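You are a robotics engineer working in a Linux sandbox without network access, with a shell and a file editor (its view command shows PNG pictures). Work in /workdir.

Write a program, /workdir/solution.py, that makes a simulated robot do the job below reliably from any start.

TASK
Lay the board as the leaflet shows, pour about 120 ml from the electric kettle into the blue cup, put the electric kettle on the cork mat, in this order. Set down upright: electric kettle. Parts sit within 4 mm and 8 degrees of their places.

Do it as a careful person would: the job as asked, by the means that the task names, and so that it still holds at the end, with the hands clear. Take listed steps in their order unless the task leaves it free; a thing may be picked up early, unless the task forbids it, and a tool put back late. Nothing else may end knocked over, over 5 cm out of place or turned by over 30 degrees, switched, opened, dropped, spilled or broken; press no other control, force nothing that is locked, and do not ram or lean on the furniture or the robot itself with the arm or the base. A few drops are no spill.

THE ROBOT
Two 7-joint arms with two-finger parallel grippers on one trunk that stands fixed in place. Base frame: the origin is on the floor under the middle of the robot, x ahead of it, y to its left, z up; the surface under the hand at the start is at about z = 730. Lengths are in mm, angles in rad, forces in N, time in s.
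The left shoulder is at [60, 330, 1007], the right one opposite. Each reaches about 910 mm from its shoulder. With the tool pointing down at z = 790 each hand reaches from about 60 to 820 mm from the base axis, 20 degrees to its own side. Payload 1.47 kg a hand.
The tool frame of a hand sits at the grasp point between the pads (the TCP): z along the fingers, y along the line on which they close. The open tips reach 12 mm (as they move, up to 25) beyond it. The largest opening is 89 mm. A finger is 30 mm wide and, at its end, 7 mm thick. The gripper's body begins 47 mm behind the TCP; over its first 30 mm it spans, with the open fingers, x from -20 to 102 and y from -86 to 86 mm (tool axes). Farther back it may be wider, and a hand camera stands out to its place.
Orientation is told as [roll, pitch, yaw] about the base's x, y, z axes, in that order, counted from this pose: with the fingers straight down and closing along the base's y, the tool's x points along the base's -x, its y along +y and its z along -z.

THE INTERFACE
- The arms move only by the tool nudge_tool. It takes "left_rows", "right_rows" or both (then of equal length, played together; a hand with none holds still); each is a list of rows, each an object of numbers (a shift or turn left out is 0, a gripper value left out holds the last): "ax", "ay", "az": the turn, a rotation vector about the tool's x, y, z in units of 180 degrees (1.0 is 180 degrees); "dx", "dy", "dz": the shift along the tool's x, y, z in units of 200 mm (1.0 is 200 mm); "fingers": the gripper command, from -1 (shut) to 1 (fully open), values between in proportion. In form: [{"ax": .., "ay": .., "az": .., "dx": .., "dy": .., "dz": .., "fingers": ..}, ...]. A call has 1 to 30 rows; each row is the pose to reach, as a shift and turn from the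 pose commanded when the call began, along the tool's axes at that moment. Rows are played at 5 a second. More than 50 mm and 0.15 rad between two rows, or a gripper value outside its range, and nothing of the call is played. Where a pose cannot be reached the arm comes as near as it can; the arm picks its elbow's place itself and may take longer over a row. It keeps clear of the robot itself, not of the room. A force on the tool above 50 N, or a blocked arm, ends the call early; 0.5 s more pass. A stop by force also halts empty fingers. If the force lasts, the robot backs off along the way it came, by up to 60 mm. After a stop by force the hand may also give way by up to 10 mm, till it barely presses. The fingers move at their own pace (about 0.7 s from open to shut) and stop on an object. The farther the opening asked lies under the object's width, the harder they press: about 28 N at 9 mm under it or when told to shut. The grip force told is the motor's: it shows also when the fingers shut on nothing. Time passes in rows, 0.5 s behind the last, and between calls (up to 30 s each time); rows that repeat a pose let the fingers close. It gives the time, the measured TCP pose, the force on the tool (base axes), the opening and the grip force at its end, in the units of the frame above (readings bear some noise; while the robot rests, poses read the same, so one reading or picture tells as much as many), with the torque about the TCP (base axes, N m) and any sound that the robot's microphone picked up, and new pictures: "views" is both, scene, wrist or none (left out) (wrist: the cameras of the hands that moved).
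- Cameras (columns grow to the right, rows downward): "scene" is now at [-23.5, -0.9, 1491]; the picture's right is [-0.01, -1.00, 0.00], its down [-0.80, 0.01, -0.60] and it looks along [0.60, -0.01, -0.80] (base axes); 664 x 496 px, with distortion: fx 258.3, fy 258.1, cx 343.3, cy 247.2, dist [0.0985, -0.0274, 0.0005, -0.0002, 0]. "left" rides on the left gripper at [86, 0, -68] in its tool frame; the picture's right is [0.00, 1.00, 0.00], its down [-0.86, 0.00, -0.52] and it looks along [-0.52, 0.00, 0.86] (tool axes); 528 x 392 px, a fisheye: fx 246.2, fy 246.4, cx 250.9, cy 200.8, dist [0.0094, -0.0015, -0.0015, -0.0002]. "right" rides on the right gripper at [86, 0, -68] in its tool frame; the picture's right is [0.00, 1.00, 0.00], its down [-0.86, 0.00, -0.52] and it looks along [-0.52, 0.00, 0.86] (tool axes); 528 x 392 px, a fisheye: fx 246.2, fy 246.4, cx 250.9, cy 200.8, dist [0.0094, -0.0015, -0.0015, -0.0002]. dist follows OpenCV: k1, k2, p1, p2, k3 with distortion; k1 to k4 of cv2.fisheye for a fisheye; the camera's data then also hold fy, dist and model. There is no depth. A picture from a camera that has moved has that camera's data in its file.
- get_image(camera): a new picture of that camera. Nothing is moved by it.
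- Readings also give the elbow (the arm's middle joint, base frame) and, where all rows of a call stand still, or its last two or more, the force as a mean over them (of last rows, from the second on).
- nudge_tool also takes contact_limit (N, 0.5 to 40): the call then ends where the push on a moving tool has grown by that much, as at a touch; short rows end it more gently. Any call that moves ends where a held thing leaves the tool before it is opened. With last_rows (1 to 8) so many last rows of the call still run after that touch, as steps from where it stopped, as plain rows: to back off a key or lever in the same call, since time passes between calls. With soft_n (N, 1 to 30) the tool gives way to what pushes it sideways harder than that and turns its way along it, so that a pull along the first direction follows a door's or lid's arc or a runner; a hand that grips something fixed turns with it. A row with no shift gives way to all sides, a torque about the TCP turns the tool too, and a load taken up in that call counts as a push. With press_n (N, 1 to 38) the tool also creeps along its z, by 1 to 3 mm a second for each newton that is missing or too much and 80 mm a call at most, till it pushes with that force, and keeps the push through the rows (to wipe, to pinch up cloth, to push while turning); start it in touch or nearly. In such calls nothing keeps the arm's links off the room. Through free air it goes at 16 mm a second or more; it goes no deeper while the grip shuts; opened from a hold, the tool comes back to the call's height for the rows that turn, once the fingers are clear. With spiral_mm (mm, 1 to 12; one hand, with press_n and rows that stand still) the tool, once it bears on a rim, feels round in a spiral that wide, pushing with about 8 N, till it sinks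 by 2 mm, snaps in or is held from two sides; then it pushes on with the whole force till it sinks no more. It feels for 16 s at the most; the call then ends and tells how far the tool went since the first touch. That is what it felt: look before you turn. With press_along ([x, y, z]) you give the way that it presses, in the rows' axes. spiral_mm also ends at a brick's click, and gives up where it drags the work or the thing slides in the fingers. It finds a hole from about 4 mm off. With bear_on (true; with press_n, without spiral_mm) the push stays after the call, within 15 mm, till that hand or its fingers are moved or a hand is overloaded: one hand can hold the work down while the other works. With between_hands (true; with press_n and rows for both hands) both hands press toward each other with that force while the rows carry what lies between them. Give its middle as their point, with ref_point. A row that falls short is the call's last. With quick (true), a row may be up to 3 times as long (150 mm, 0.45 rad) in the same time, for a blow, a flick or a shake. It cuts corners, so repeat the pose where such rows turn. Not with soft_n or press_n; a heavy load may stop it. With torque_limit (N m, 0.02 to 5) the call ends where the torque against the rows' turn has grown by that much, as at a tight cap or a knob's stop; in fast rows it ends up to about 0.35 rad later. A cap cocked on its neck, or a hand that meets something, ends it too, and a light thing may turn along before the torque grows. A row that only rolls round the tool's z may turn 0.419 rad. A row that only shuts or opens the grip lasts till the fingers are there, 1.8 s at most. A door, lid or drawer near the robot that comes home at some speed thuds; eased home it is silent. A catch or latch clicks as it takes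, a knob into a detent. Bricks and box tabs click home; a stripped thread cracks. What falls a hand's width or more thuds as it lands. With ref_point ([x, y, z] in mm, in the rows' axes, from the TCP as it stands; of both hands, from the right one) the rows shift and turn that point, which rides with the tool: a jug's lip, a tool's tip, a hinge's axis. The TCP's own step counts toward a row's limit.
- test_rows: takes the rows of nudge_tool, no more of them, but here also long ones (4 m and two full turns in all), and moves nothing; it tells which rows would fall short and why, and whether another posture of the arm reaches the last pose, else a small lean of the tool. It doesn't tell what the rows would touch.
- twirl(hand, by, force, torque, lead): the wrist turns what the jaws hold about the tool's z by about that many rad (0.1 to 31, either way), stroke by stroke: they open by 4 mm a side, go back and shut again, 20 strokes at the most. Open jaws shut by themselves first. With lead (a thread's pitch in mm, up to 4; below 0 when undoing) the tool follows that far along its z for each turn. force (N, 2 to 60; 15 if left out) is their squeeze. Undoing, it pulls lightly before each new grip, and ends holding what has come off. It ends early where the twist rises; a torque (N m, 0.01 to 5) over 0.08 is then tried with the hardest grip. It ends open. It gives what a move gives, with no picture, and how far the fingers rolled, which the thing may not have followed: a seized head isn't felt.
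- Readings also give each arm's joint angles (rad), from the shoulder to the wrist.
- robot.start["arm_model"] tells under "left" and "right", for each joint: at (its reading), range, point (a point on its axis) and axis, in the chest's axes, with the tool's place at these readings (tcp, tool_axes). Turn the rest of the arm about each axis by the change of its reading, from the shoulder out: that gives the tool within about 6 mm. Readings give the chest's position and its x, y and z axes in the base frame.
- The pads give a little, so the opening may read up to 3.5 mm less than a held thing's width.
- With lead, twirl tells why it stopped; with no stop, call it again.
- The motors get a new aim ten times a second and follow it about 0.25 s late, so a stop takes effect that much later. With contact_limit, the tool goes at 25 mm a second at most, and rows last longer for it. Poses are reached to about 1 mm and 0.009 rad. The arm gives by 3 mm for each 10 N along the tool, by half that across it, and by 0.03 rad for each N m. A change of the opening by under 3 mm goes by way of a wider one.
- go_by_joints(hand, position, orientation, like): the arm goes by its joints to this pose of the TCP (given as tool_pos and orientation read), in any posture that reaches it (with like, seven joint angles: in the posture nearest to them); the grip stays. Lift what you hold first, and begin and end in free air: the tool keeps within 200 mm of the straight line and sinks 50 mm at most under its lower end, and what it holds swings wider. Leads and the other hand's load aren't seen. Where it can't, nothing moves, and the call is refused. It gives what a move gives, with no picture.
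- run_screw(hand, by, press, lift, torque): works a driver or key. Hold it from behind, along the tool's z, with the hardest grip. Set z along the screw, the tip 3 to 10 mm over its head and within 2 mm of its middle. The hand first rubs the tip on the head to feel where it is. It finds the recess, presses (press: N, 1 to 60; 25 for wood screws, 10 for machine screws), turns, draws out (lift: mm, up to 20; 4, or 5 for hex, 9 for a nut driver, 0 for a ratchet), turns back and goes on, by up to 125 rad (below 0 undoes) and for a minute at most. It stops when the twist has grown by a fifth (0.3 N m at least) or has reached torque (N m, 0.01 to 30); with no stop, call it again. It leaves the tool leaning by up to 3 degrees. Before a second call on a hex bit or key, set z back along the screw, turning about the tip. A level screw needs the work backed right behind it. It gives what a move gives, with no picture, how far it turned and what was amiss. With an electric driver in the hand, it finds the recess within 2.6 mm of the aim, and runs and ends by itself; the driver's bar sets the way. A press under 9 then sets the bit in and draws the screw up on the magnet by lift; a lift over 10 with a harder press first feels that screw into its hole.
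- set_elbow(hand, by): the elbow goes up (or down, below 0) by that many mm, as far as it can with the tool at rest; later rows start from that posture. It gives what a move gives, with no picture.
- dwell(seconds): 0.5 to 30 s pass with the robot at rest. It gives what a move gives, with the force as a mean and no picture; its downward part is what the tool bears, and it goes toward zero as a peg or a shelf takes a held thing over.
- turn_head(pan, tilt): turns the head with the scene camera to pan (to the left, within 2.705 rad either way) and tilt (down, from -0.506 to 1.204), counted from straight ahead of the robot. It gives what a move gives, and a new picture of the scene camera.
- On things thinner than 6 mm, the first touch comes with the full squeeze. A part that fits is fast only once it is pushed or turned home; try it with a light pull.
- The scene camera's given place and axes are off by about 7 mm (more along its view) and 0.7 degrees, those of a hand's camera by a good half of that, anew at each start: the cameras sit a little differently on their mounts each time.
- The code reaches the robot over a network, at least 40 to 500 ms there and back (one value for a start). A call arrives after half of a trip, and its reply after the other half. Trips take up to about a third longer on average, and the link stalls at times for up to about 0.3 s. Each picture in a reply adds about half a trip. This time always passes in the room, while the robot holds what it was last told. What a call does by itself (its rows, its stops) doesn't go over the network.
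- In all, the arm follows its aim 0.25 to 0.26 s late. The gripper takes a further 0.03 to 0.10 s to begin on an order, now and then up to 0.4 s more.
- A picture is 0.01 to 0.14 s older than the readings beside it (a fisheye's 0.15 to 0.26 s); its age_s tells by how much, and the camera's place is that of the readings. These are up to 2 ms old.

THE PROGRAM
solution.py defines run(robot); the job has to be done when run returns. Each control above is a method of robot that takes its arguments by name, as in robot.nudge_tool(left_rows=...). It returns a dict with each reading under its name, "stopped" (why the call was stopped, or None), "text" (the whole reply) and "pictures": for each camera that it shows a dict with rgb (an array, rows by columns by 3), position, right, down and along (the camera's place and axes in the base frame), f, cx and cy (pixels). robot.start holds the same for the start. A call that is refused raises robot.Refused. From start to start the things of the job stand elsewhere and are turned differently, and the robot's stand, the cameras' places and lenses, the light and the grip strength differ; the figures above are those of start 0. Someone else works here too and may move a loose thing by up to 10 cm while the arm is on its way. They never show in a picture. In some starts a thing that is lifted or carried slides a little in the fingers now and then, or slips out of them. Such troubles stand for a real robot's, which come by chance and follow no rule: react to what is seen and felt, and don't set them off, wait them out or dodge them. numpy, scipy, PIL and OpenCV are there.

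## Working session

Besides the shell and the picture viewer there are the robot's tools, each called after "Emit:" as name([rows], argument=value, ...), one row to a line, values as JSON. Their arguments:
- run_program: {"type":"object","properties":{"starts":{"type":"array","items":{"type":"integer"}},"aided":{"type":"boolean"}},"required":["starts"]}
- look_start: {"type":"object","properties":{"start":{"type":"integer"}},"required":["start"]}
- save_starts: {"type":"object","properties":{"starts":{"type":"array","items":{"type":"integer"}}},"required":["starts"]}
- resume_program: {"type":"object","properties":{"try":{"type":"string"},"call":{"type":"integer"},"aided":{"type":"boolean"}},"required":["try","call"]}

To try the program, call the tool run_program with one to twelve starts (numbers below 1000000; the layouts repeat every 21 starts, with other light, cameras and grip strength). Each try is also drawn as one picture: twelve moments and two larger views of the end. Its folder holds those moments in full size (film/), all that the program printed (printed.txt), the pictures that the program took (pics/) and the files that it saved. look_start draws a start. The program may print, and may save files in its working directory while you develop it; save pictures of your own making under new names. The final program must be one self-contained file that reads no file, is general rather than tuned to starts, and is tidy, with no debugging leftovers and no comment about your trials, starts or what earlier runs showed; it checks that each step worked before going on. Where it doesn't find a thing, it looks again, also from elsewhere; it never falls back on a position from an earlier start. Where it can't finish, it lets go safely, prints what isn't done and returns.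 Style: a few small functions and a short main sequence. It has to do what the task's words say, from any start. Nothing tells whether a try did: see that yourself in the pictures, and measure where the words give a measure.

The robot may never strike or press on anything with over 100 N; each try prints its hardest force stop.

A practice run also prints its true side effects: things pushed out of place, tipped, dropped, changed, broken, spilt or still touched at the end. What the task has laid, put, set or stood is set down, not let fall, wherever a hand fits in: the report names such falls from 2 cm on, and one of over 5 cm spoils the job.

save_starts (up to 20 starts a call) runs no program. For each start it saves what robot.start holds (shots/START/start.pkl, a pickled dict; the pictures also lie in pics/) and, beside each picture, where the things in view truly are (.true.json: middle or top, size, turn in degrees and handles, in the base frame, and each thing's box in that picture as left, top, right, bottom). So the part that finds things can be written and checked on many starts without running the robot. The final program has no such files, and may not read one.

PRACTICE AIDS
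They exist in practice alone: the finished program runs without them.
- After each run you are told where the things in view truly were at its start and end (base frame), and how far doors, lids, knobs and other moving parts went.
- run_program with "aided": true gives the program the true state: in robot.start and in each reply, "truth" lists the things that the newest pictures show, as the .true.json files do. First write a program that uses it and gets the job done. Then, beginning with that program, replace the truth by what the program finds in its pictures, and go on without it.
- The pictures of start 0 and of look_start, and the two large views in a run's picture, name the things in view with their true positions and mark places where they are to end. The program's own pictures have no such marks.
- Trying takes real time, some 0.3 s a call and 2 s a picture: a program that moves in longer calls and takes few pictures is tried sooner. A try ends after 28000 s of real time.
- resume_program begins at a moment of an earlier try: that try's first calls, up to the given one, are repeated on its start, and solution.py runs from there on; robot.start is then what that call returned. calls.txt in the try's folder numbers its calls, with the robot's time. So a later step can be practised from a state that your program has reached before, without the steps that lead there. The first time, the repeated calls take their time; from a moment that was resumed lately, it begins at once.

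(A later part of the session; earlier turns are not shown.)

```bash
cd /workdir && cat src/30_* src/40_*
```

```text
# ---------------------------------------------------------------- seeing

class Picture:
    """A picture with its lens. mount is the correction shared by all pictures of its camera."""

    def __init__(self, data, mount, gap=None):
        self.lens, self.mount, self.maps = data, mount, {}
        self.stated = pose(data["position"])
        self.stated[:3, :3] = np.transpose([data["right"], data["down"], data["along"]])
        self.rgb = cv2.GaussianBlur(np.float32(data["rgb"]), (0, 0), 0.7)
        self.clear = np.ones(self.rgb.shape[:2], np.float32)
        if gap is not None:
            self.hide_hand(gap)
        red, green, blue = np.log(self.rgb + 4).transpose(2, 0, 1)
        self.tones = np.dstack([red - green, green - blue, green])
        self.tones -= self.table_tone()

    @property
    def camera(self):
        return self.stated @ self.mount

    def hide_hand(self, gap):
        """Leave out of account the rim of the lens and the hand that carries it."""
        rows, columns = np.indices(self.clear.shape)
        self.clear[np.hypot(columns - self.lens["cx"], rows - self.lens["cy"]) > 255] = 0
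        self.clear[rows > self.lens["cy"] + 150] = 0
        finger = np.vstack([box((-16, 16), (gap / 2 - 1, gap / 2 + 10), (26 - gap ** 2 / 700,)),
                            box((-16, 18), (gap / 2 - 1, gap / 2 + 42), (-45,))])
        self.hide(self.stated @ spin(Z, -90) @ inv(HAND_CAMERA), [finger, finger * [1, -1, 1]])

    def hide(self, frame, solids):
        """Leave out of account what lies behind these solids."""
        for solid in solids:
            cv2.fillConvexPoly(self.clear, cv2.convexHull(np.int32(self.pixels(apply(frame, solid)))), 0)
        self.maps = {}

    def table_tone(self):
        pixels = self.pixels(box(range(240, 800, 12), range(-620, 440, 12), (TABLE,)))
        tones = sample(self.tones, pixels)[sample(self.clear, pixels) > 0.9]
        wood = tones[(tones[:, 1] > 0.15) & (tones[:, 0] < 0.7 * tones[:, 1])]
        if len(wood) < 10:
            return np.float32([0.08, 0.33, 4.85])
        return np.median(wood[wood[:, 2] > np.median(wood[:, 2]) - 0.1], axis=0)

    def pixels(self, points, camera=None):
        x, y, z = np.moveaxis(apply(inv(self.camera if camera is None else camera), points), -1, 0)
        k, reach = self.lens["dist"], np.hypot(x, y) + 1e-9
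        if self.lens["model"] == "fisheye":
            angle, terms = np.arctan2(reach, z), [k[3], k[2], k[1], k[0], 1]
        else:
            angle, terms = np.minimum(reach / np.maximum(z, 1), 2), [k[4], k[1], k[0], 1]
        scale = angle * np.polyval(terms, angle ** 2) / reach
        return np.stack([x * scale * self.lens["f"] + self.lens["cx"],
                         y * scale * self.lens["fy"] + self.lens["cy"]], axis=-1)

    def map(self, colour, blur=0):
        if (colour, blur) not in self.maps:
            self.maps[colour, blur] = (
                cv2.GaussianBlur(self.map(colour), (0, 0), blur) if blur else
                np.float32(COLOURS[colour](*self.tones.transpose(2, 0, 1))) * self.clear)
        return self.maps[colour, blur]

    def shows(self, colour, points, blur=0):
        return sample(self.map(colour, blur), self.pixels(points))


def sample(image, pixels):
    grid = np.float32(pixels).reshape(len(pixels), -1, 2)
    return cv2.remap(image, grid, None, cv2.INTER_LINEAR).reshape(pixels.shape[:-1] + image.shape[2:])


def outline(pieces, eye):
    """Points on the outline of convex pieces as seen from eye, and its direction at each."""
    ahead = unit(np.vstack(pieces).mean(axis=0) - eye)
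    across = unit(np.cross(ahead, [0.6, 0.79, 0.1]))

    def flat(points):
        seen = (points - eye) @ np.transpose([across, np.cross(ahead, across), ahead])
        return np.float32(1000 * seen[:, :2] / np.maximum(seen[:, 2:], 1))

    hulls = [piece[cv2.convexHull(flat(piece), returnPoints=False)[:, 0]] for piece in pieces]
    points, directions = [], []
    for hull in hulls:
        sides = np.roll(hull, -1, axis=0) - hull
        starts = np.r_[0, np.cumsum(norm(sides, axis=1))]
        marks = np.arange(1, starts[-1], np.clip(starts[-1] / 100, 2, 6))
        side = np.searchsorted(starts, marks) - 1
        along = unit(sides[side])
        spots = hull[side] + along * (marks - starts[side])[:, None]
        free = np.ones(len(spots), bool)
        for other in (flat(other) for other in hulls if other is not hull):
            inward = unit(np.roll(other, -1, axis=0) - other) @ [[0, 1], [-1, 0]]
            free &= ((flat(spots)[:, None] - other) * inward).sum(axis=2).min(axis=1) < 0.2
        points.append(spots[free])
        directions.append(along[free])
    return np.vstack(points), np.vstack(directions)


def behind_kettle(points, eye):
    """Which points of the kettle its own mirror-like body hides."""
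    rays = points[:, None] + unit(eye - points)[:, None] * np.arange(10, 240, 10)[:, None]
    radii, heights = np.transpose(KETTLE_BODY)
    return (norm(rays[..., :2], axis=2) < np.interp(rays[..., 2], heights, radii, 0, 0)).any(axis=1)


def edges(thing, frame, picture, span):
    """For each outline point in view: the best edge within span pixels, its normal, its weight."""
    found, eye = [], apply(inv(frame), place(picture.camera))
    for colour, pieces in thing.pieces.items():
        points, along = outline(pieces, eye)
        pixels = picture.pixels(apply(frame, points))
        normals = unit(picture.pixels(apply(frame, points + along / 2)) - pixels) @ [[0, -1], [1, 0]]
        steps = np.arange(-span - 2, span + 2.01, 0.125)
        lines = pixels[:, None] + normals[:, None] * steps[:, None]
        rgb, inside = sample(picture.rgb, lines), sample(picture.map(colour), lines)
        change = ramp(inside[:, :-32] - inside[:, 32:], 0.05, 0.4)
        strength = change * norm(rgb[:, 24:-8] - rgb[:, 8:-24], axis=2)
        best = (strength * (1 - 0.3 * (steps[16:-16] / max(span, 5)) ** 2)).argmax(axis=1)
        targets = pixels + normals * steps[best + 16, None]
        weights = ramp(strength.max(axis=1), 2, 12) * (abs(steps[best + 16]) < span)
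        visible = sample(picture.clear, lines).min(axis=1) > 0.9
        if thing is KETTLE:
            visible &= ~behind_kettle(points, eye)
        found.append([item[visible] for item in (points, targets, normals, weights)])
    return [np.concatenate(items) for items in zip(*found)]


def misses(frame, picture, found, camera=None):
    points, targets, normals, _ = found
    return ((picture.pixels(apply(frame, points), camera) - targets) * normals).sum(axis=1)


def agreement(thing, frame, picture):
    """The share of the thing's outline that lies on a matching edge of the picture."""
    found = edges(thing, frame, picture, 3)
    return (found[3] * ramp(abs(misses(frame, picture, found)), 2.5, 1)).sum() / max(len(found[3]), 30)


def refine(thing, frame, pictures, spans=(8, 5, 3, 2), freedom=None, pivot=np.eye(4), calibrate=False):
    """Fit a pose, moved about pivot, to the pictures; with calibrate, also their camera's mount."""
    def moved(change):
        return frame @ pivot @ pose(change[:3], change[3:6]) @ inv(pivot)

    def errors(change):
        return np.concatenate([
            misses(moved(change), picture, seen, picture.camera @ pose(change[6:9], change[9:]))
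            for picture, seen in zip(pictures, found)])

    loose = np.multiply(thing.freedom if freedom is None else freedom, [4, 4, 4, 0.1, 0.1, 0.1])
    loose = np.r_[loose, np.multiply([2, 2, 2, 0.005, 0.005, 0.005], calibrate)]
    ways = np.diag(loose)[loose > 0]
    for span in spans:
        found = [edges(thing, frame, picture, span) for picture in pictures]
        error, amounts = errors(np.zeros(12)), np.zeros(len(ways))
        slopes = np.transpose([(errors(way / 100) - error) * 100 for way in ways])
        for scale in np.geomspace(span, span / 4, 6):
            weights = np.concatenate([seen[3] for seen in found])
            weighted = slopes.T * weights / (1 + ((error + slopes @ amounts) / scale) ** 2)
            amounts = -np.linalg.solve(weighted @ slopes + np.eye(len(ways)), weighted @ error)
        change = amounts @ ways
        frame = moved(change)
        pictures[0].mount[:] = pictures[0].mount @ pose(change[6:9], change[9:])
    return frame, np.mean([agreement(thing, frame, picture) for picture in pictures])


def settle(thing, frame, pictures, spans=(8, 5, 3, 2)):
    """Refine a pose, preferring one that stands level on a surface if that fits as well."""
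    fits = [refine(thing, frame, pictures, spans)]
    frame = fits[0][0]
    up = max([*frame[:3, :3].T, *-frame[:3, :3].T], key=lambda axis: axis[2])
    if thing.freedom != LEVEL and up[2] > 0.94:
        level = about(apply(frame, thing.middle * Z), spin(unit(np.cross(up, Z)), tilt_of(up))) @ frame
        for height in thing.heights:
            start = lifted(level, TABLE + height - apply(level, thing.points)[:, 2].min())
            fits.append(refine(thing, start, pictures, (4, 3, 2), LEVEL, inv(start) @ pose(place(start))))
    return max(fits, key=lambda fit: fit[1] - 0.05 * (fit is fits[0]))


def resting(thing, frames):
    """The poses, raised or lowered to a height at which the thing can rest."""
    lowest = place(frames)[:, 2] - TABLE
    if any(thing.tilts):
        lowest = apply(frames, np.vstack(thing.main[:2]))[..., 2].min(axis=1) - TABLE
    frames[:, 2, 3] += np.clip(lowest, min(thing.heights), max(thing.heights)) - lowest
    return frames


def guesses(thing, pictures, spot, radius):
    """Random ways for the thing to rest near spot, its main piece where its colour shows."""
    turns = (spin(Z, RANDOM.uniform(0, 360, 1000)) @ spin(X, RANDOM.choice(thing.tilts, 1000))
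             @ spin(Z, RANDOM.uniform(0, 360, 1000) * (thing is CUP)))
    frames = np.tile(resting(thing, turns), (30, 1, 1))
    frames[:, :2, 3] += spot[:2] + RANDOM.uniform(-radius, radius, (len(frames), 2))
    frames[:, 2, 3] += RANDOM.choice(thing.heights, len(frames))
    middles = apply(frames, thing.middle)
    odds = np.prod([0.01 + picture.shows(thing.colour, middles, 4) ** 3 for picture in pictures], axis=0)
    odds = np.float64(odds) * (abs(middles[:, 0] - 520) < 360) * (abs(middles[:, 1] + 50) < 620) + 1e-12
    return frames[RANDOM.choice(len(frames), 2000, replace=False, p=odds / odds.sum())]


def skin(thing, count=120):
    """Pairs of points just inside and outside the thing, where its outlines run."""
    pairs = []
    for eye in 2000 * unit(RANDOM.normal([0, 0, 1], 1, (30, 3))):
        points, along = outline(thing.main, eye)
        outward = unit(np.cross(along, points - eye))
        pairs.extend(zip(points - 2 * outward, points + 8 * outward))
    return RANDOM.choice(pairs, count, replace=False).swapaxes(0, 1)


def search(thing, pictures, spot, radius):
    """The pose near spot that explains the pictures best, and how well it does."""
    inside, outside = skin(thing)
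    middle = pose(thing.middle)

    def score(frames, blur):
        inner, outer = apply(frames, inside), apply(frames, outside)
        return sum(picture.shows(thing.colour, inner, blur) - 0.8 * picture.shows(thing.colour, outer, blur)
                   for picture in pictures).mean(axis=1)

    frames = guesses(thing, pictures, spot, radius)
    frames = frames[np.argsort(-score(frames, 4))[:40]]
    for size in np.geomspace(1.5, 0.1, 26):
        steps = RANDOM.normal(0, size, (400, 6)) * [8, 8, 8, 0.2, 0.2, 0.5] * thing.freedom
        steps[:40] = 0
        steps[np.tile(frames[:, 2, 2] > 0.99999, 10), 3:5] = 0
        tried = np.tile(frames, (10, 1, 1)) @ middle @ pose(steps[:, :3], steps[:, 3:]) @ inv(middle)
        scores = score(resting(thing, tried), 3 if size > 0.5 else 1).reshape(10, 40)
        frames = tried.reshape(10, 40, 4, 4)[scores.argmax(axis=0), np.arange(40)]
    distinct = []
    for frame in frames[np.argsort(-scores.max(axis=0))]:
        if not any(near(frame, other, 15, 20) for other in distinct):
            distinct.append(frame)
    fits = [refine(thing, frame, pictures) for frame in distinct[:5]]
    frame = max(fits, key=lambda fit: fit[1])[0]
    fits += [refine(thing, frame @ spin(Z, turn), pictures) for turn in thing.alike]
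    return settle(thing, max(fits, key=lambda fit: fit[1])[0], pictures, (3, 2))


# ---------------------------------------------------------------- the arms

OPEN = 89.0


def hand_points(gap):
    """Points on the fingers, the gripper's body, the camera and the wrist, in the tool frame."""
    reach = [(0, 25 - gap ** 2 / 700), (8, 25 - gap ** 2 / 700), (25, -18), (42, -47)]
    finger = np.vstack([box((-15, 0, 15), (gap / 2 + out,), (z,)) for out, z in reach])
    return np.vstack([finger, finger * [1, -1, 1], box((-20, 0, 20), range(-60, 61, 20), (-47,)),
                      box((42, 62, 82, 102), (-16, 0, 16), (-47, -85)),
                      *[ring(48, z, 12) for z in range(-110, -300, -45)]])


def view(spot, distance, yaw, lean):
    """The tool pose from which the hand's camera sees spot, looking along yaw, lean off vertical."""
    camera = pose(spot) @ spin(Z, yaw) @ spin(Y, -lean) @ DOWN @ pose(-Z * distance)
    return camera @ spin(Y, -12) @ inv(HAND_CAMERA)


def sweep(start, end, long_way=False, count=9):
    """Poses from start to end that turn about the vertical the short or the long way round."""
    twist = Rotation.from_matrix((end @ inv(start))[:3, :3]).as_quat()
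    yaw = wrapped(2 * bearing(twist[[3, 2]]))
    yaw -= long_way * np.copysign(360, yaw)
    share = np.linspace(0, 1, count)
    rest = turn_of(inv(start) @ spin(Z, -yaw) @ end)
    path = spin(Z, share * yaw) @ start @ pose(turn=np.outer(share, rest))
    path[:, :3, 3] = place(start) + np.outer(share, place(end) - place(start))
    return path


@dataclass
class Grasp:
    thing: Thing
    hold: np.ndarray    # the tool in the frame of the thing
    width: float        # of the thing between the pads
    gap: float          # the opening with which the fingers come and go
    dislike: float = 0
    play: float = 4.5   # how far the opening may differ from the width while the thing is held


class Linkage:
    """The joints of one arm: tells which paths it can follow, and in what posture."""

    def __init__(self, model, chest):
        self.rest = np.array(model["at"])
        self.low, self.high = np.transpose(model["range"])
        self.points, self.axes = np.add(model["point"], chest), unit(np.array(model["axis"]))
        self.tool = pose(np.add(model["tcp"], chest), turn_of(np.transpose(model["tool_axes"])))

    def forward(self, joints):
        frames, points, axes = pose(np.zeros((len(joints), 3))), [], []
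        for point, axis, angles in zip(self.points, self.axes, (joints - self.rest).T):
            points.append(apply(frames, point))
            axes.append(frames[:, :3, :3] @ axis)
            frames = frames @ pose(point, np.outer(angles, axis)) @ pose(-point)
        return frames @ self.tool, np.stack(points, axis=1), np.stack(axes, axis=1)

    def solve(self, goals, joints, rounds):
        """Joint angles that bring the tool near the goals, and how awkward they are."""
        for ease in np.linspace(0.2, 0, rounds):
            tools, points, axes = self.forward(joints)
            error = np.hstack([(place(goals) - place(tools)) / 300, turn_of(goals @ inv(tools))])
            slopes = np.dstack([np.cross(axes, place(tools)[:, None] - points) / 300, axes])
            damped = slopes.swapaxes(1, 2) @ slopes + 1e-3 * np.eye(6)
            step = ease * (ramp(joints - self.low, 0.5, 0) - ramp(self.high - joints, 0.5, 0))[..., None]
            step = (step + slopes @ np.linalg.solve(damped, error[..., None] - slopes.swapaxes(1, 2) @ step))[..., 0]
            step /= np.maximum(1, 2 * abs(step).max(axis=1, keepdims=True))
            joints = joints + step
        cramped = np.maximum(0, 1 - np.minimum(joints - self.low, self.high - joints) / 0.5) ** 2
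        span = norm(points[:, 4] - points[:, 0], axis=1)
        stretched = ramp(span, 600, 650) ** 2 + 2 * ramp(span, 350, 150) ** 2
        sagging = ramp(points[:, 3, 2], 1150, 850) ** 2 + ramp(points[:, 4, 2], 900, 800) ** 2
        tucked_in = ramp(points[:, 3, 1] * np.sign(self.points[0, 1]), 220, 80) ** 2
        return joints, 1000 * norm(error, axis=1) + 8 * (2 * cramped.sum(axis=1) + stretched + 2 * sagging + tucked_in)

    def rate(self, paths, now, postures=14):
        """For each path: how awkward it is in the best posture, and that posture at its start."""
        spread = [0.8, 0.4, 0.8, 0.4, 1, 0.5, 2]
        seeds = [now, *RANDOM.normal([*self.rest[:6], 0], spread, (postures - 1, 7))]
        goals = np.repeat(np.swapaxes(paths, 0, 1), postures, axis=1)
        first, costs = self.solve(goals[0], np.tile(seeds, (len(paths), 1)), 25)
        joints = first
        for goal in goals[1:]:
            joints, cost = self.solve(goal, joints, 7)
            costs = np.maximum(costs, cost)
        costs = costs + (first - now) ** 2 @ [0.1, 0.1, 0.1, 0.1, 0.1, 0.1, 0.005]
        best = costs.reshape(-1, postures).argmin(axis=1) + postures * np.arange(len(paths))
        return costs[best], first[best]


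class Arm:
    FREE_AIR = {"left": 950, "right": 1030}
    TOO_AWKWARD = 12

    def __init__(self, robot, side):
        self.robot, self.side, self.reply = robot, side, robot.start
        self.linkage = Linkage(robot.start["arm_model"][side], robot.start["chest position"])
        self.mount, self.grasp = np.eye(4), None
        self.aside = pose([330, 480 if side == "left" else -480, 1150]) @ DOWN

    def read(self, name):
        return np.array(self.reply[f"{self.side}_{name}"], float)

    @property
    def tool(self):
        turn = Rotation.from_euler("xyz", self.read("orientation")).as_rotvec()
        return pose(self.read("tool_pos"), turn) @ DOWN

    @property
    def gap(self):
        return float(self.read("finger_gap"))

    @property
    def holding(self):
        return self.grasp is not None and abs(self.gap - self.grasp.width) < self.grasp.play

    @property
    def load(self):
        """The pose of the thing in the hand."""
        return self.tool @ inv(self.grasp.hold)

    def look(self):
        data = self.robot.get_image(camera=self.side)["pictures"][self.side]
        return Picture(data, self.mount, self.gap)

    def unloaded(self, picture):
        """The picture without the thing in this hand."""
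        picture.hide(self.load, self.grasp.thing.solids)
        return picture

    def rows(self, path, gap=None):
        """As many of a path's poses as go into one call, as its rows."""
        rows = []
        for step in inv(self.tool) @ path[:30]:
            values = np.r_[place(step) / 200, turn_of(step) / np.pi].tolist()
            rows.append(dict(zip(("dx", "dy", "dz", "ax", "ay", "az"), values)))
            if gap is not None:
                rows[-1]["fingers"] = min(2 * gap / OPEN - 1, 1)
            if norm(values[3:]) > 0.8:
                break
        return rows

    def reaches(self, path):
        return "every row is in reach" in self.robot.test_rows(**{f"{self.side}_rows": self.rows(path)})["text"]

    def follow(self, path, gap=None, **options):
        """Play the poses of a path. False if the arm was stopped or fell short."""
        path = list(path)
        while path:
            path[:1] = between(self.tool, path[0], 48, 0.145)
            rows = self.rows(path, gap)
            self.reply = self.robot.nudge_tool(**{f"{self.side}_rows": rows}, **options)
            short = "out of reach" in self.reply["text"] and not near(self.tool, path[len(rows) - 1], 5, 1.5)
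            if self.reply["stopped"] or short:
                return False
            path = path[len(rows):]
        return True

    def move(self, goal, step=35, turn=0.12, **options):
        return self.follow(between(self.tool, goal, step, turn), **options)

    def move_exactly(self, goal, step=12):
        """Move, then take out what is left of the error. False if the goal was not reached."""
        for _ in range(3):
            if not near(self.tool, goal, 0.8, 0.6) and not self.move(goal, step, 0.06):
                return False
        return near(self.tool, goal, 2.5, 1.5)

    def grip(self, gap):
        self.follow([self.tool] * 4, gap)

    def let_go(self):
        self.grip(self.grasp.gap)
        self.grasp = None
        self.move(self.tool @ pose(-Z * 75), 10)

    def rate(self, paths, postures=14):
        return self.linkage.rate(np.array(paths), self.read("joint angles"), postures)

    def travel(self, goal, posture=None):
        """Take the empty hand up into free air, over to the goal and down to it."""
        def above(frame):
            return lifted(frame, max(0, self.FREE_AIR[self.side] - frame[2, 3]))

        if not near(self.tool, above(self.tool), 5, 1):
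            self.move(above(self.tool))
        if posture is None:
            posture = self.rate([[goal]])[1][0]
        orientation = Rotation.from_matrix((goal @ DOWN)[:3, :3]).as_euler("xyz")
        try:
            self.reply = self.robot.go_by_joints(hand=self.side, position=place(above(goal)).tolist(),
                                                 orientation=orientation.tolist(), like=posture.tolist())
        except self.robot.Refused:
            self.follow(self.smooth(self.way_round(above(goal)), 35, 0.12))
        if not near(self.tool, goal, 5, 2):
            self.move(goal)

    def way_round(self, goal):
        """The sweep to the goal that suits the wrist's range."""
        costs, _ = self.rate([sweep(self.tool, goal, long_way) for long_way in (False, True)], postures=1)
        return sweep(self.tool, goal, costs[1] + 1 < costs[0], count=41)

    def smooth(self, path, step, turn):
        """The path from here on, in rows of even length."""
        path = [self.tool, *path]
        fine = [frame for a, b in zip(path, path[1:]) for frame in between(a, b, step / 6, turn / 6)]
        return fine[::-6][::-1]
```

```bash
cd /workdir && cat src/50_* src/60_*
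```

```text
# ---------------------------------------------------------------- what stands where

class Table:
    """What is known about the things on the table, and the means to look at them."""
    CELL, CORNER, SIZE = 5, np.array([0, -900]), (240, 360)

    def __init__(self, robot):
        self.robot, self.at, self.mount = robot, {}, np.eye(4)
        self.left, self.right = Arm(robot, "left"), Arm(robot, "right")
        self.others = np.zeros(self.SIZE, np.float32)

    def survey(self, *things):
        """Find the things roughly with the head's camera, the hands out of its way."""
        for arm in (self.left, self.right):
            if not (arm.holding or near(arm.tool, arm.aside, 30, 181)):
                arm.travel(arm.aside)
        missing = list(things)
        for pan in (0, 0.3, -0.3):
            picture = Picture(self.robot.turn_head(pan=pan, tilt=0.95)["pictures"]["scene"], self.mount)
            for thing in list(missing):
                frame, quality = search(thing, [picture], np.array([520, -50]), 620)
                if quality > thing.enough:
                    self.at[thing] = frame
                    missing.remove(thing)
            if not missing:
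                return picture
        raise Trouble(f"cannot find the {missing[0].name}")

    def map_others(self, picture):
        """Take whatever else covers the far part of the table as an obstacle, the wider the taller."""
        spots = np.dstack([*np.indices(self.SIZE) * self.CELL, np.full(self.SIZE, TABLE)])
        spots[..., :2] += self.CORNER
        red, yellow, _ = picture.tones.transpose(2, 0, 1)
        known = np.zeros_like(picture.clear)
        for thing, frame in self.at.items():
            corners = np.int32(picture.pixels(apply(frame, thing.points)))
            cv2.fillConvexPoly(known, cv2.convexHull(corners), 1)
        free = np.maximum(cv2.dilate(known, np.ones((7, 7))), (yellow > -0.12) & (abs(red) < 0.08))
        free = np.uint8(sample(free, picture.pixels(spots)) > 0.5)
        free = cv2.morphologyEx(cv2.medianBlur(free, 5), cv2.MORPH_OPEN, np.ones((5, 5)))
        _, labels = cv2.connectedComponents(free)
        top = labels == labels[tuple(self.cells(place(self.at[BOARD])))]
        ahead, leftward = spots[..., 0], spots[..., 1]
        covered = ~top & (ahead > 500) & (leftward > -650) & (leftward < leftward[top].max() - 30)
        depth = self.CELL * cv2.distanceTransform(np.uint8(covered), cv2.DIST_L2, 3)
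        self.others = np.float32(covered * np.clip(1.4 * depth, 75, 280))
        far_edge = np.median((ahead * top).max(axis=0)[abs(leftward[0] + 300) < 400])
        self.others[ahead > far_edge] = 1000

    def cells(self, points):
        return np.clip(np.int32((points[..., :2] - self.CORNER) / self.CELL + 0.5), 0, np.subtract(self.SIZE, 1))

    def relief(self, without=(), margin=8):
        """The height of all that stands on the table, each thing widened by margin."""
        heights = self.others + np.float32(TABLE)
        for thing in self.at.keys() - set(without):
            for piece in (apply(self.at[thing], solid) for solid in thing.solids):
                corners = cv2.convexHull(self.cells(piece)[:, ::-1].copy())
                heights = np.maximum(heights, cv2.fillConvexPoly(heights * 0, corners, piece[:, 2].max()))
        width = 2 * round(margin / self.CELL) + 1
        return cv2.dilate(heights, cv2.getStructuringElement(cv2.MORPH_ELLIPSE, (width, width)))

    def headroom(self, relief, frames, points):
        """For each frame: how far the lowest of the points that ride with it stays above the relief."""
        spots = apply(np.asarray(frames), points)
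        cells = self.cells(spots)
        return (spots[..., 2] - relief[cells[..., 0], cells[..., 1]]).min(axis=-1)

    def circle(self, arm, spot, yaws, lean=35, distance=230):
        """Pictures of a spot from several sides."""
        relief, hand, poses = self.relief(margin=50), hand_points(OPEN), []
        for yaw in yaws:
            options = [view(spot, distance + extra, yaw, lean) for extra in range(0, 200, 15)]
            poses.append(options[np.argmax(np.minimum(self.headroom(relief, options, hand), 25))])
        arm.travel(poses[0], arm.rate([poses])[1][0])
        if arm.gap < OPEN - 5:
            arm.grip(OPEN)
        pictures = [arm.look()]
        for frame in poses[1:]:
            path = arm.way_round(frame)
            path[:, 2, 3] += np.maximum(0, 15 - self.headroom(relief, path, hand))
            arm.follow(arm.smooth(path, 35, 0.14))
            pictures.append(arm.look())
        return pictures

    def find(self, thing, spots=()):
        """Look closely for a thing: where it was last seen, at the spots, then wherever it may be."""
        def places():
            if thing in self.at:
                yield apply(self.at[thing], thing.points.mean(axis=0))
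            yield from spots
            if thing in (STICK, SPOON):
                self.survey(BOARD, TRAY)
                for share, ahead in product((0, 0.5, 1), (0, -110, 110)):
                    yield place(self.at[TRAY]) * (1 - share) + place(self.at[BOARD]) * share + [ahead, 0, 30]
            else:
                self.survey(thing)
                yield apply(self.at[thing], thing.points.mean(axis=0))

        for spot in places():
            for _ in range(2):
                if thing is KETTLE:
                    pictures = self.circle(self.right, spot, (-65, -30, 5), 50, 370)
                else:
                    pictures = self.circle(self.left, spot, (10, 100, 190))
                frame, quality = search(thing, pictures, spot, 170)
                aimed, spot = spot, apply(frame, thing.points.mean(axis=0))
                if norm((spot - aimed)[:2]) < 105 or quality < 0.7 * thing.enough:
                    break
            if quality > thing.enough:
                self.at[thing] = frame
                return pictures
        raise Trouble(f"cannot find the {thing.name}")

    def circle_board(self):
        return self.circle(self.left, place(self.at[BOARD]) + Z * 15, (10, 100, 190, 270), 18, 245)

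    def calibrate(self):
        """Learn how the left camera sits on its mount from the board, seen from four sides."""
        for _ in range(3):
            pictures = self.circle_board()
            frame, _ = search(BOARD, pictures[-1:], place(self.at[BOARD]), 150)
            self.at[BOARD], _ = refine(BOARD, frame, pictures, (12, 8, 5, 3, 2, 2), calibrate=True)
            if min(agreement(BOARD, self.at[BOARD], picture) for picture in pictures) > 0.7:
                return
            self.left.mount[:], self.at[BOARD] = np.eye(4), frame
        raise Trouble("cannot make out the serving board")

    def track(self, thing, pictures):
        """Update the board, with the parts on it, or the mat. True if it is still about where it was."""
        before = self.at[thing]
        frame, quality = refine(thing, before, pictures)
        if quality < 0.4:
            frame, quality = max((frame, quality + 0.1), search(thing, pictures[-1:], place(before), 130),
                                 key=lambda fit: fit[1])
            if thing is BOARD and frame[:3, 0] @ before[:3, 0] < 0:
                frame, quality = refine(thing, frame @ spin(Z, 180), pictures[-1:])
        if quality < 0.35:
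            self.survey(thing)
            frame = before if near(self.at[thing], before, 25, 181) else self.at[thing]
        if len(pictures) == 1 and near(frame, before, 3, 1.5):
            frame = before
        for part, seat in LEAFLET.items():
            if thing is BOARD and part in self.at and near(self.at[part], before @ seat, 30, 181):
                self.at[part] = frame @ inv(before) @ self.at[part]
        self.at[thing] = frame
        return near(frame, before, 15, 181)
# ---------------------------------------------------------------- grasping and carrying

def seize(table, arm, grasp, posture, pictures):
    """Close the hand on a thing. False if it is no longer where it was seen, or not between the pads."""
    thing = grasp.thing
    arm.travel(table.at[thing] @ grasp.hold @ pose(-Z * 100), posture)
    for distance in (80, 55 if thing is KETTLE else 30):
        arm.move(table.at[thing] @ grasp.hold @ pose(-Z * distance), 15, gap=grasp.gap + 15, contact_limit=6)
        picture = arm.look()
        if refine(thing, table.at[thing], [picture], (8, 4, 2))[1] < 0.6 * thing.enough:
            arm.move(arm.tool @ pose(-Z * 40))
            return False
    table.at[thing], _ = settle(thing, table.at[thing], [*pictures, picture], (4, 2))
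    goal, arm.grasp = table.at[thing] @ grasp.hold, grasp
    arm.move(goal @ pose(-Z * (distance - 5)), 3, gap=grasp.gap)
    if arm.move(goal @ pose(-Z * 3), 5, contact_limit=5) and arm.move_exactly(goal):
        arm.grip(0)
        if arm.holding:
            return True
    arm.let_go()
    return False


def carry(table, arm, goal, step=20, turn=0.1):
    """Take the held thing to the goal pose, no higher above what is on the way than need be."""
    relief = table.relief(without=[arm.grasp.thing], margin=15)
    points = np.vstack([apply(inv(arm.grasp.hold), arm.grasp.thing.points), hand_points(arm.gap)])
    path = arm.way_round(goal @ arm.grasp.hold)
    lift = np.maximum(0, (30 if arm.grasp.thing is KETTLE else 10) - table.headroom(relief, path, points))
    path[:, 2, 3] += [lift[max(0, i - 3):i + 4].max() for i in range(len(path))]
    return arm.follow(arm.smooth(path, step, turn))


# ---------------------------------------------------------------- laying the board

def hold_at(point, yaw, lean=0, back=0):
    """The tool aimed at a point of a thing from the side yaw, lean off the thing's axis."""
    return pose(point) @ spin(Z, yaw) @ spin(Y, lean) @ DOWN @ pose(-Z * back)


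GRASPS = [
    *[Grasp(STICK, hold_at(Z * 68, yaw), 7, 28) for yaw in (0, 180)],
    *[Grasp(STICK, hold_at(Z * 66, yaw, 78, 20), 7, 28, 5) for yaw in (0, 180)],
    *[Grasp(STICK, hold_at(Z * 62, yaw, 78, back), 22, 38, back - 20)
      for yaw in (90, 270) for back in (24.5, 25.5, 27)],
    *[Grasp(SPOON, hold_at(X * 5, yaw, 0, back), 6.8, 18, back - 28) for yaw in (0, 180) for back in (28, 31)],
    *[Grasp(CUP, hold_at(Z * height, yaw, lean, 6), 79, OPEN, abs(lean) / 10 + abs(np.sin(np.radians(yaw))))
      for yaw in [*range(-45, 46, 15), *range(135, 226, 15)]
      for lean, height in [(0, 60), (20, 56), (-20, 56), (40, 56), (55, 54), (67, 52), (77, 50)]],
]


def seat_of(table, part):
    return table.at[BOARD] @ LEAFLET[part]


def ways_to_lay(part, frame):
    """From which pose to which seat the part can be taken, each with a dislike.

    The stick is alike at both ends and on both faces. A cup that lies on its side may first
    have to stand in its ring with the handle another way.
    """
    if part is STICK:
        frames = [frame @ about(Z * 52.5, spin(axis, 180)) for axis in (X * 0, X, Y, Z)]
        return [(frame, LEAFLET[part], 2 + 2 * frame[1, 0]) for frame in frames]
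    turns = range(0, 360, 30) if part is CUP and tilt_of(frame[:3, 2]) > 30 else [0]
    return [(frame, LEAFLET[part] @ spin(Z, turn), 6 * (turn > 0)) for turn in turns]


def choose_grasp(table, part):
    """A grasp with room and reach both here and on the board, its posture, and the seat it leads to."""
    relief, options, paths = table.relief(without=[part]), [], []
    grasps = [grasp for grasp in GRASPS if grasp.thing is part]
    for (frame, seat, dislike), grasp in product(ways_to_lay(part, table.at[part]), grasps):
        ends = np.array([frame, table.at[BOARD] @ seat]) @ grasp.hold
        if table.headroom(relief, ends, hand_points(grasp.gap)).min() > 0:
            for long_way in (False, True):
                options.append((frame, seat, grasp, dislike + grasp.dislike + long_way / 2))
                paths.append([ends[0], *sweep(*lifted(ends, 80), long_way), ends[1]])
    if not options:
        raise Trouble(f"there is no room to grasp the {part.name}")
    costs, postures = table.left.rate(paths)
    best = np.argmin(costs + [dislike for *_, dislike in options])
    table.at[part], seat, grasp, _ = options[best]
    log('  grasp', part.name, len(options), costs[best], options[best][3], grasp.hold[:3, 2])
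    return grasp, postures[best], seat


def feel_into_slot(arm, goal):
    """Dab round the aim until the stick drops into the slot, 28 mm above its seat."""
    for shift in [(0, 0, 0), *ring(1, 0, 6), *ring(2, 0, 10), *ring(3.2, 0, 14)]:
        aim = pose(shift) @ goal
        arm.move_exactly(lifted(aim, 30.5), 3)
        if arm.move(lifted(aim, 23), 1.5, contact_limit=2.5):
            return aim
    return None


def set_in_place(table, part, seat):
    """Carry the part to its place on the board, lower it till it touches and let go."""
    arm, hover = table.left, 40 if part is STICK else 22
    arm.look()
    arm.move(lifted(arm.tool, 42), 7)
    for _ in range(4):
        if arm.holding and carry(table, arm, lifted(table.at[BOARD] @ seat, 45)):
            arm.move(lifted(table.at[BOARD] @ seat @ arm.grasp.hold, hover), 8, contact_limit=5)
        if not arm.holding:
            break
        if table.track(BOARD, [arm.unloaded(arm.look())]):
            goal = table.at[BOARD] @ seat @ arm.grasp.hold
            if part is STICK:
                goal = feel_into_slot(arm, goal)
                if goal is None:
                    continue
            arm.move_exactly(lifted(goal, 8), 4)
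            arm.move(lifted(goal, -3), 1, contact_limit=2.5)
            break
    table.at[part] = arm.load
    arm.let_go()


# How far off a part may seem, in mm across the board and in degrees. The slot and the ring do the rest.
LEEWAY = {STICK: (6, 20), SPOON: (2.8, 6), CUP: (3.5, 5)}


def first_misplaced(table, leniency=1):
    """Look the board over: the first part of the leaflet that does not sit in its place, if any."""
    for _ in range(3):
        pictures = table.circle_board()
        if table.track(BOARD, pictures):
            break
    for part in LEAFLET:
        seat = seat_of(table, part)
        frame, quality = refine(part, seat, pictures)
        off = apply(frame, part.middle * Z) - apply(seat, part.middle * Z)
        errors = norm(off * [1, 1, 0.4]), apart(frame, seat)[1]
        log('  seated?', part.name, off, np.array(errors))
        if quality < 0.3 or any(np.divide(errors, LEEWAY[part]) > leniency):
            return part
        table.at[part] = frame
    return None


def lay(table, part):
    """Lay this part and those after it, again and again until all are seen to sit in their places."""
    for _ in range(14):
        if part is None:
            return
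        pictures = table.find(part, [place(table.at[TRAY]) + Z * 40])
        grasp, posture, seat = choose_grasp(table, part)
        if seize(table, table.left, grasp, posture, pictures):
            set_in_place(table, part, seat)
            part = first_misplaced(table)
    raise Trouble(f"the {part.name} does not sit in its place")


def lay_board(table):
    table.map_others(table.survey(BOARD, TRAY, CUP, MAT, KETTLE))
    table.calibrate()
    lay(table, STICK)
```

```bash
cd /workdir && cat src/70_* src/80_* src/90_*; cat dev/shim.py
```

```text
# ---------------------------------------------------------------- taking the kettle

SAG, SWAY = 11, (0.4, 0.1, 0.4, 0.3, 0.3, 0.5)
HANDLE_GRASPS = [Grasp(KETTLE, pose([146, 0, 108]) @ spin(Z, -90) @ spin(Y, 90 - pitch) @ DOWN, 30, 50, pitch / 10, 15)
                 for pitch in (10, 17)]
TOP_GRASPS = [Grasp(KETTLE, pose([115, 0, 192]) @ pose(turn=np.radians(lean)) @ spin(Z, flip) @ DOWN, 42, 68, norm(lean) / 15, 15)
              for lean in box((-28, -14, 0, 14, 28), (-45, -35, -20, 0, 20), (0,)) for flip in (0, 180)]
TOP_GRASPS = [grasp for grasp in TOP_GRASPS if apply(grasp.hold, box((-20, 102), (-16, 16), (-47,)))[:, 2].min() > 210]


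def pouring(cup, heading, tilt):
    """The kettle with its spout over the cup, the handle toward heading."""
    height = np.interp(tilt, (20, 45, 68), (285, 165, 97))
    return pose(cup + Z * height) @ spin(Z, heading) @ pose(X * 8) @ spin(Y, -tilt) @ pose(-SPOUT)


def pour_plans(table, hold, lead=(), postures=1):
    """Ways to pour, the best first: the handle's heading, the tool's path and the posture at its start."""
    cup, relief = place(table.at[CUP]), table.relief(without=[KETTLE, CUP], margin=15)
    points = np.vstack([KETTLE.points, apply(hold, hand_points(30))])
    headings, paths, crowding = np.arange(-130, -19, 10), [], []
    for heading in headings:
        kettles = np.array([pouring(cup, heading, tilt) for tilt in (0, 45, 57, 68, 90)])
        crowding.append(30 * ramp(table.headroom(relief, kettles, points).min(), 12, -40) ** 0.5)
        paths.append([*lead, *sweep([table.right.tool, *lead][-1], kettles[0] @ hold, count=5), *kettles[1:] @ hold])
    costs, starts = table.right.rate(paths, postures)
    log('  headings', costs, np.array(crowding))
    return [(headings[i], paths[i], starts[i]) for i in np.argsort(costs + crowding + abs(headings + 80) / 30)]


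def handle_heading(table):
    """Where the kettle's handle points, counted from straight away from the right shoulder."""
    kettle = table.at[KETTLE]
    return wrapped(bearing(kettle[:3, 0]) - bearing(place(kettle) - table.right.linkage.points[0]))


def handle_grasp(table):
    """The grasp through the handle, if the hand can get there as the kettle stands."""
    relief = table.relief(without=[KETTLE], margin=15)
    tools = [table.at[KETTLE] @ grasp.hold for grasp in HANDLE_GRASPS]
    leads = np.array([[tool @ pose(-Z * 100), tool, lifted(tool, 120)] for tool in tools])
    costs = table.right.rate(leads)[0] + [grasp.dislike for grasp in HANDLE_GRASPS]
    costs[table.headroom(relief, leads, hand_points(60)).min(axis=1) < 0] = np.inf
    best = np.argmin(costs)
    log('  handle costs', costs)
    if costs[best] > Arm.TOO_AWKWARD or abs(handle_heading(table) + 88) > 45:
        return None, None
    return HANDLE_GRASPS[best], pour_plans(table, HANDLE_GRASPS[best].hold, leads[best], 14)[0][2]


def turning(table):
    """A grasp on top of the handle, its posture and a stroke that turns the handle to the robot's right."""
    def stroke(degrees):
        return table.at[KETTLE] @ pose(-X * 30) @ spin(Z, np.linspace(0, degrees, 10)) @ pose(X * 30)

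    def crowding(degrees):
        return ramp(table.headroom(relief, stroke(degrees), KETTLE.points), -1, -5).mean()

    relief = table.relief(without=[KETTLE], margin=10)
    heading = handle_heading(table)
    needed = min(((-105 - heading) % 360, (-80 - heading) % -360), key=lambda way: abs(way - 30) + 500 * crowding(way))
    options = list(product(TOP_GRASPS, needed * np.array([1, 0.7, 0.45, 0.25])))
    paths = np.array([stroke(degrees) @ grasp.hold for grasp, degrees in options])
    costs, postures = table.right.rate(np.hstack([paths[:, :1] @ pose(-Z * 60), paths[:, ::3]]), 8)
    costs += [grasp.dislike + abs(needed - degrees) / 10 for grasp, degrees in options]
    costs[table.headroom(relief, paths, hand_points(70)).min(axis=1) < 0] += 100
    best = np.argmin(costs)
    log('  turning', needed, options[best][1], costs[best], options[best][0].hold[:3, 2], options[best][0].hold[0, 0], crowding(needed))
    return options[best][0], postures[best], paths[best]


def sagged(hold, degrees=SAG):
    """The hold once the kettle's weight has pried the fingers apart a little."""
    return about(place(hold), spin(Y, degrees)) @ hold


def check_hold(arm, picture):
    """See how the kettle now hangs in the fingers. False if it cannot be made out there."""
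    fits = []
    for slide, sag in product((0, 35), (0, 8, -8, 20, 35)):
        hold = lifted(sagged(arm.grasp.hold, sag), slide)
        frame, quality = refine(KETTLE, arm.tool @ inv(hold), [picture], (16, 10, 6, 3), SWAY, hold)
        fits.append((frame, quality - 0.08 * bool(fits)))
        if quality > 0.62:
            break
    frame, quality = max(fits, key=lambda fit: fit[1])
    log('  hold kettle q %.2f' % quality, _err(KETTLE, frame), len(fits))
    if quality > 0.4:
        arm.grasp = replace(arm.grasp, hold=inv(frame) @ arm.tool)
    return quality > 0.4


def take_kettle(table):
    """Lift the kettle by its handle, after turning it on the table if need be."""
    arm = table.right
    for _ in range(8):
        pictures = table.find(KETTLE)
        grasp, posture = handle_grasp(table)
        if grasp is None:
            grasp, posture, stroke = turning(table)
            if seize(table, arm, grasp, posture, pictures):
                arm.follow(arm.smooth(stroke, 6, 0.06), contact_limit=20)
                table.at[KETTLE] = arm.load
                arm.let_go()
        elif seize(table, arm, grasp, posture, pictures):
            arm.move(lifted(arm.tool, 80), 5)
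            arm.grasp = replace(grasp, hold=sagged(grasp.hold))
            return
    raise Trouble("cannot get hold of the kettle")


# ---------------------------------------------------------------- pouring

WANTED = 120


def water_in(cup, picture):
    """Millilitres in the cup, from where the grey water ends on the far side of its blue wall."""
    heights = np.arange(5, 68, 0.25)
    radii = np.interp(heights, *np.transpose(CUP_BODY)[::-1]) - 3
    away = bearing(place(cup) - place(picture.camera)) + np.arange(-36, 37, 2)
    wall = place(cup) + apply(spin(Z, away), np.c_[radii, 0 * radii, heights])
    red = np.median(sample(picture.rgb[..., 0], picture.pixels(wall)), axis=0) + 4
    drop = (red[:-12] - red[12:]) * (heights[6:-6] > 17)
    level = drop.argmax() + 6
    if red[level - 12] < 1.3 * red[level:level + 13].min() or heights[level] < 18:
        return 0
    return np.pi * (radii[:level] ** 2).sum() * 0.25 / 1000


def watch(table, spot, yaws, distances):
    """Bring the left camera to look at a spot; its poses at the distances, the first taken now."""
    paths = [[view(spot, distance, yaw, 52) for distance in distances] for yaw in yaws]
    costs, postures = table.left.rate(paths)
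    costs[table.headroom(table.relief([KETTLE], 30), paths, hand_points(OPEN)).min(axis=1) < 20] += 100
    best = np.argmin(costs + 2 * np.arange(len(paths)))
    log('  watch', costs, best)
    table.left.travel(paths[best][0], postures[best])
    return paths[best]


def bring_to_cup(table):
    """Hold the kettle over the cup; the heading of its handle and the left hand's pose for a close view."""
    arm = table.right
    for _ in range(3):
        cup, plans = place(table.at[CUP]), pour_plans(table, sagged(arm.grasp.hold, -SAG))
        heading = next((heading for heading, path, _ in plans[:5] if arm.reaches(path)), plans[0][0])
        spot = cup + apply(spin(Z, heading), [25, 0, 135])
        _, close = watch(table, spot, heading + np.array([-50, -65, -35, 45, 30]), (380, 250))
        if table.track(BOARD, [table.left.look()]) and carry(table, arm, pouring(cup, heading, SAG), 15, 0.05):
            if table.track(BOARD, [arm.unloaded(table.left.look())]):
                return heading, close
    raise Trouble("the kettle cannot be brought to the cup")


def fill_cup(table, heading, close):
    """Tilt the kettle about its spout, ever more slowly, until the cup holds enough."""
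    arm, cup, readings = table.right, seat_of(table, CUP), [0, 0]
    for _ in range(90):
        picture = table.left.look()
        cup, quality = refine(CUP, cup, [picture], (4, 2), LEVEL)
        if quality < 0.3 or not arm.holding:
            return None
        readings.append(water_in(cup, picture))
        water, before = readings[-1], readings[-2]
        log('  water %.1f tilt %.1f' % (water, tilt_of(arm.load[:3, 2])), apply(arm.load, SPOUT) - place(cup))
        if np.mean(readings[-3:]) > WANTED - 2 or water > WANTED + 15:
            return water
        seen, tilt = check_hold(arm, picture), tilt_of(arm.load[:3, 2])
        if tilt > 45 and not near(table.left.tool, close, 20, 5):
            table.left.move(close)
        step = np.clip(62 - tilt, 1.5, 8) if water == 0 else np.clip((7 - water + before) / 10, -0.6, 0.6)
        kettle = arm.load @ about(SPOUT, spin(Y, -step))
        shift = apply(pouring(place(cup), heading, tilt + step), SPOUT) - apply(kettle, SPOUT)
        if tilt > 100 or not arm.move(pose(shift) @ kettle @ arm.grasp.hold, 8, 0.025):
            return None
    return None


def pour(table):
    table.left.travel(table.left.aside)
    take_kettle(table)
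    arm, grasp = table.right, table.right.grasp
    for _ in range(3):
        heading, close = bring_to_cup(table)
        upright, far = arm.tool, table.left.tool
        water = fill_cup(table, heading, close)
        arm.move(lifted(arm.load, 20) @ about(SPOUT, spin(Y, 10)) @ arm.grasp.hold, 20, 0.07)
        log('=water', [round(water_in(refine(CUP, table.at[CUP], [p := table.left.look()], (4, 2), LEVEL)[0], p)) for _ in range(3)])
        table.left.move(far)
        arm.follow(arm.smooth([lifted(arm.tool, 40), upright], 12, 0.05))
        arm.grasp = grasp
        if water:
            return
    raise Trouble("the cup did not fill")


# ---------------------------------------------------------------- setting the kettle down

def standing(table, spot):
    """The upright pose at a spot in which the right hand can set the kettle down and leave it."""
    arm, relief = table.right, table.relief(without=[KETTLE, MAT], margin=15)
    for goal in pose(spot) @ spin(Z, [-45, -30, -60, -15, -75, 0, -90]):
        tool = goal @ arm.grasp.hold
        path = [*sweep(arm.tool, lifted(tool, 100)), tool, tool @ pose(-Z * 75)]
        if table.headroom(relief, path[-2:], hand_points(60)).min() > 0 and arm.reaches(path):
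            return goal
    raise Trouble("the arm cannot reach to set the kettle down")


def lower_kettle(arm, goal):
    """Lower the kettle onto its goal. True once the hand no longer bears its weight."""
    if arm.move(lifted(goal, 30) @ arm.grasp.hold, 5, 0.03, contact_limit=6):
        arm.move(lifted(arm.tool, -70), 2, contact_limit=6)
    for _ in range(12):
        if arm.read("force")[2] > -2:
            return True
        arm.move(lifted(arm.tool, -1.5))
    return False


def put_on_mat(table):
    """Stand the kettle on the mat, watching both until they touch."""
    def mat_stays():
        picture = table.left.look()
        check_hold(arm, picture)
        return table.track(MAT, [arm.unloaded(picture)])

    arm = table.right
    for _ in range(5):
        goal = standing(table, place(table.at[MAT]) + Z * 8)
        arrived = carry(table, arm, lifted(goal, 70), 15, 0.05)
        watch(table, place(goal) + Z * 80, (-110, -95, -125, -80), (380,))
        if arrived and mat_stays():
            goal[:2, 3] = place(table.at[MAT])[:2]
            if lower_kettle(arm, goal) and mat_stays() and near(arm.load, goal, 25, 181):
                table.at[KETTLE] = arm.load
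                arm.let_go()
                return
        arm.move(lifted(arm.tool, 60), 5)
        table.left.travel(table.left.aside)
    raise Trouble("the kettle does not stand on the mat")


# ---------------------------------------------------------------- the job

def look_over(table):
    """See that the board is still as it was laid and that the kettle still stands on the mat."""
    table.survey(KETTLE)
    lay(table, first_misplaced(table, leniency=1.8))
    if not near(table.at[KETTLE], table.at[MAT], 60, 181):
        raise Trouble("the kettle is not on the mat")


def put_back(table, arm):
    """Set down what the hand holds where it was taken from."""
    thing = arm.grasp.thing
    goal = standing(table, place(table.at[MAT]) + Z * 8) if thing is KETTLE else table.at[thing]
    carry(table, arm, lifted(goal, 45), 15, 0.05)
    arm.move(lifted(arm.tool, -300), 3, contact_limit=10 if thing is KETTLE else 3)
    arm.let_go()


STEPS = {"lay the board": lay_board, "pour the water": pour,
         "put the kettle on the mat": put_on_mat, "check the result": look_over}


def run(robot):
    table, to_do = Table(robot), list(STEPS)
    try:
        while to_do:
            STEPS[to_do[0]](table)
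            to_do.pop(0)
    except (Trouble, robot.Refused) as trouble:
        print(f"Stopped, as {trouble}. Not done: {', '.join(to_do)}.")
    for arm in (table.left, table.right):
        if arm.holding:
            put_back(table, arm)
        arm.travel(arm.aside)


# ======== dev shim
import pickle as _pk, traceback as _tb, inspect as _in, time as _tm
_LOG=open('log.txt','w'); _META=[]; _TRUTH={}; _CLK=[0,0]
def log(*a):
    with np.printoptions(precision=1,suppress=True,linewidth=220): print('%d/%.0f'%(_CLK[1],_CLK[0]),*a,file=_LOG,flush=True)
_N={BOARD:'serving board',TRAY:'crockery board',MAT:'cork mat',STICK:'drink stick',SPOON:'long teaspoon',CUP:'blue cup',KETTLE:'electric kettle'}
_M={KETTLE:[36.5,0,101.5],CUP:[15,0,36],STICK:[0,0,52.5],SPOON:[0,0,7.3],BOARD:[0,0,20],MAT:[0,0,4],TRAY:[0,0,18]}
def _err(th,T):
    t=_TRUTH.get(_N[th])
    if not t: return 'at',place(T),round(bearing(T[:3,0]))
    y=wrapped(bearing(T[:3,0])-t['yaw'])
    if th in (STICK,TRAY): y=wrapped(2*y)/2
    return np.r_[apply(T,_M[th])-t['centre'],y*(th is not MAT),np.degrees(np.arccos(min(1,T[2,2])))-t['tilt']]
def _where(): return '<'.join(f.function for f in _in.stack(0)[2:9] if f.function not in ('w','call','follow','<module>','run','_run_code','_run_module_as_main','move'))[:60]
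class _Robot:
    def __init__(s,r): s.r=r; s.start=r.start; s.Refused=r.Refused; s.last=r.start; s.table=None
    def __getattr__(s,n):
        def call(**k):
            _CLK[1]+=1
            try: r=getattr(s.r,n)(**k)
            except s.Refused as e: log('!REFUSED',n,e,_where()); raise
            if 'left_tool_pos' in r: s.last=r; _CLK[0]=r['clock']
            for t in r.get('truth') or []:
                o=_TRUTH.get(t['name']); _TRUTH[t['name']]=t
                if o and t['name'] in ('serving board','crockery board','cork mat','cup','saucer','serving leaflet') and norm(np.subtract(o['centre'],t['centre']))>1.8: log('!MOVED',t['name'],o['centre'],t['centre'],o['yaw'],t['yaw'])
            for c in r.get('pictures') or {}:
                p=dict(r['pictures'][c]); p['rgb']=cv2.imencode('.png',p['rgb'])[1]
                _META.append(dict(cam=c,pic=p,call=_CLK[1],where=_where(),truth=dict(_TRUTH),last={a:b for a,b in s.last.items() if a not in ('pictures','arm_model')}))
            h=k.get('hand') or ('left' if 'left_rows' in k else 'right')
            extra=[l[:150] for l in r['text'].split('\n') if n not in('get_image','turn_head') and not l.startswith(('clock','left_','right_','chest','head','right joints allow','left joints allow','stopped','truth','stops so far','hardest press','every row is in'))]
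            if n in('nudge_tool','go_by_joints'):
                log('.' if not (r['stopped'] or extra) else '!',n[:2],h[0],np.array(r[h+'_tool_pos']),'F',np.array(r[h+'_force']),'T',r[h+'_wrist_torque'],'g',r[h+'_finger_gap'],r[h+'_finger_force'],_where(),(r['stopped'] or '')[11:90],extra or '')
            elif extra: log('!',n,extra)
            return r
        return call
def _wrap(name,after):
    f=globals()[name]
    def w(*a,**k):
        r=f(*a,**k)
        if _in.stack(0)[1].function not in ('search','settle','check_hold','fill_cup','<genexpr>','<listcomp>'): after(r,*a)
        return r
    globals()[name]=w
for _n in ('search','settle','refine'):
    _wrap(_n,lambda r,th,*a,_n=_n: log(' ',_n,th.name,'pic',len(_META)-1,'q %.2f'%r[1],_err(th,r[0]),_where()))
def _final():
    t=_TRUTH.get('serving board')
    if not t: return
    B=pose([*t['centre'][:2],730])@spin(Z,t['yaw'])
    log('=FINAL',*[_err(p,B@s) for p,s in LEAFLET.items()],'kettle',place(_true(KETTLE))-place(_true(MAT)),_TRUTH['electric kettle']['tilt'])
_T=[]
_ti=Table.__init__
def _init(s,r): _ti(s,r); _T.append(s)
Table.__init__=_init
_look=Arm.look
def _look2(s):
    p=_look(s)
    for a in (_T[0].left,_T[0].right):
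        if a.holding and a.grasp.thing is not KETTLE: log('  inhand',a.grasp.thing.name,_err(a.grasp.thing,a.load))
    return p
Arm.look=_look2
_WEIGH=globals().get('_WEIGH',0)
def _weigh():
    if _WEIGH: f=[_T[0].robot.r.dwell(seconds=.5)['right_force'][2] for _ in range(_WEIGH)]; _CLK[1]+=_WEIGH; log('=weight %.1f g +- %.1f'%(-np.mean(f)/.00981,np.std(f)/.00981/_WEIGH**.5))
_btc,_pom=bring_to_cup,put_on_mat
def bring_to_cup(t): r=_btc(t); _weigh(); return r
def put_on_mat(t): _weigh(); return _pom(t)
_run=run
def run(robot):
    t0=_tm.time()
    try: _run(_Robot(robot))
    except Exception: log('!CRASH',_tb.format_exc())
    _final(); log('=real time',round(_tm.time()-t0),'cpu',round(_tm.process_time()))
    _pk.dump(_META,open('meta.pkl','wb'))
def _true(th): t=_TRUTH[_N[th]]; return pose(t['centre'])@spin(Z,t['yaw'])@pose(-np.array(_M[th],float))
```

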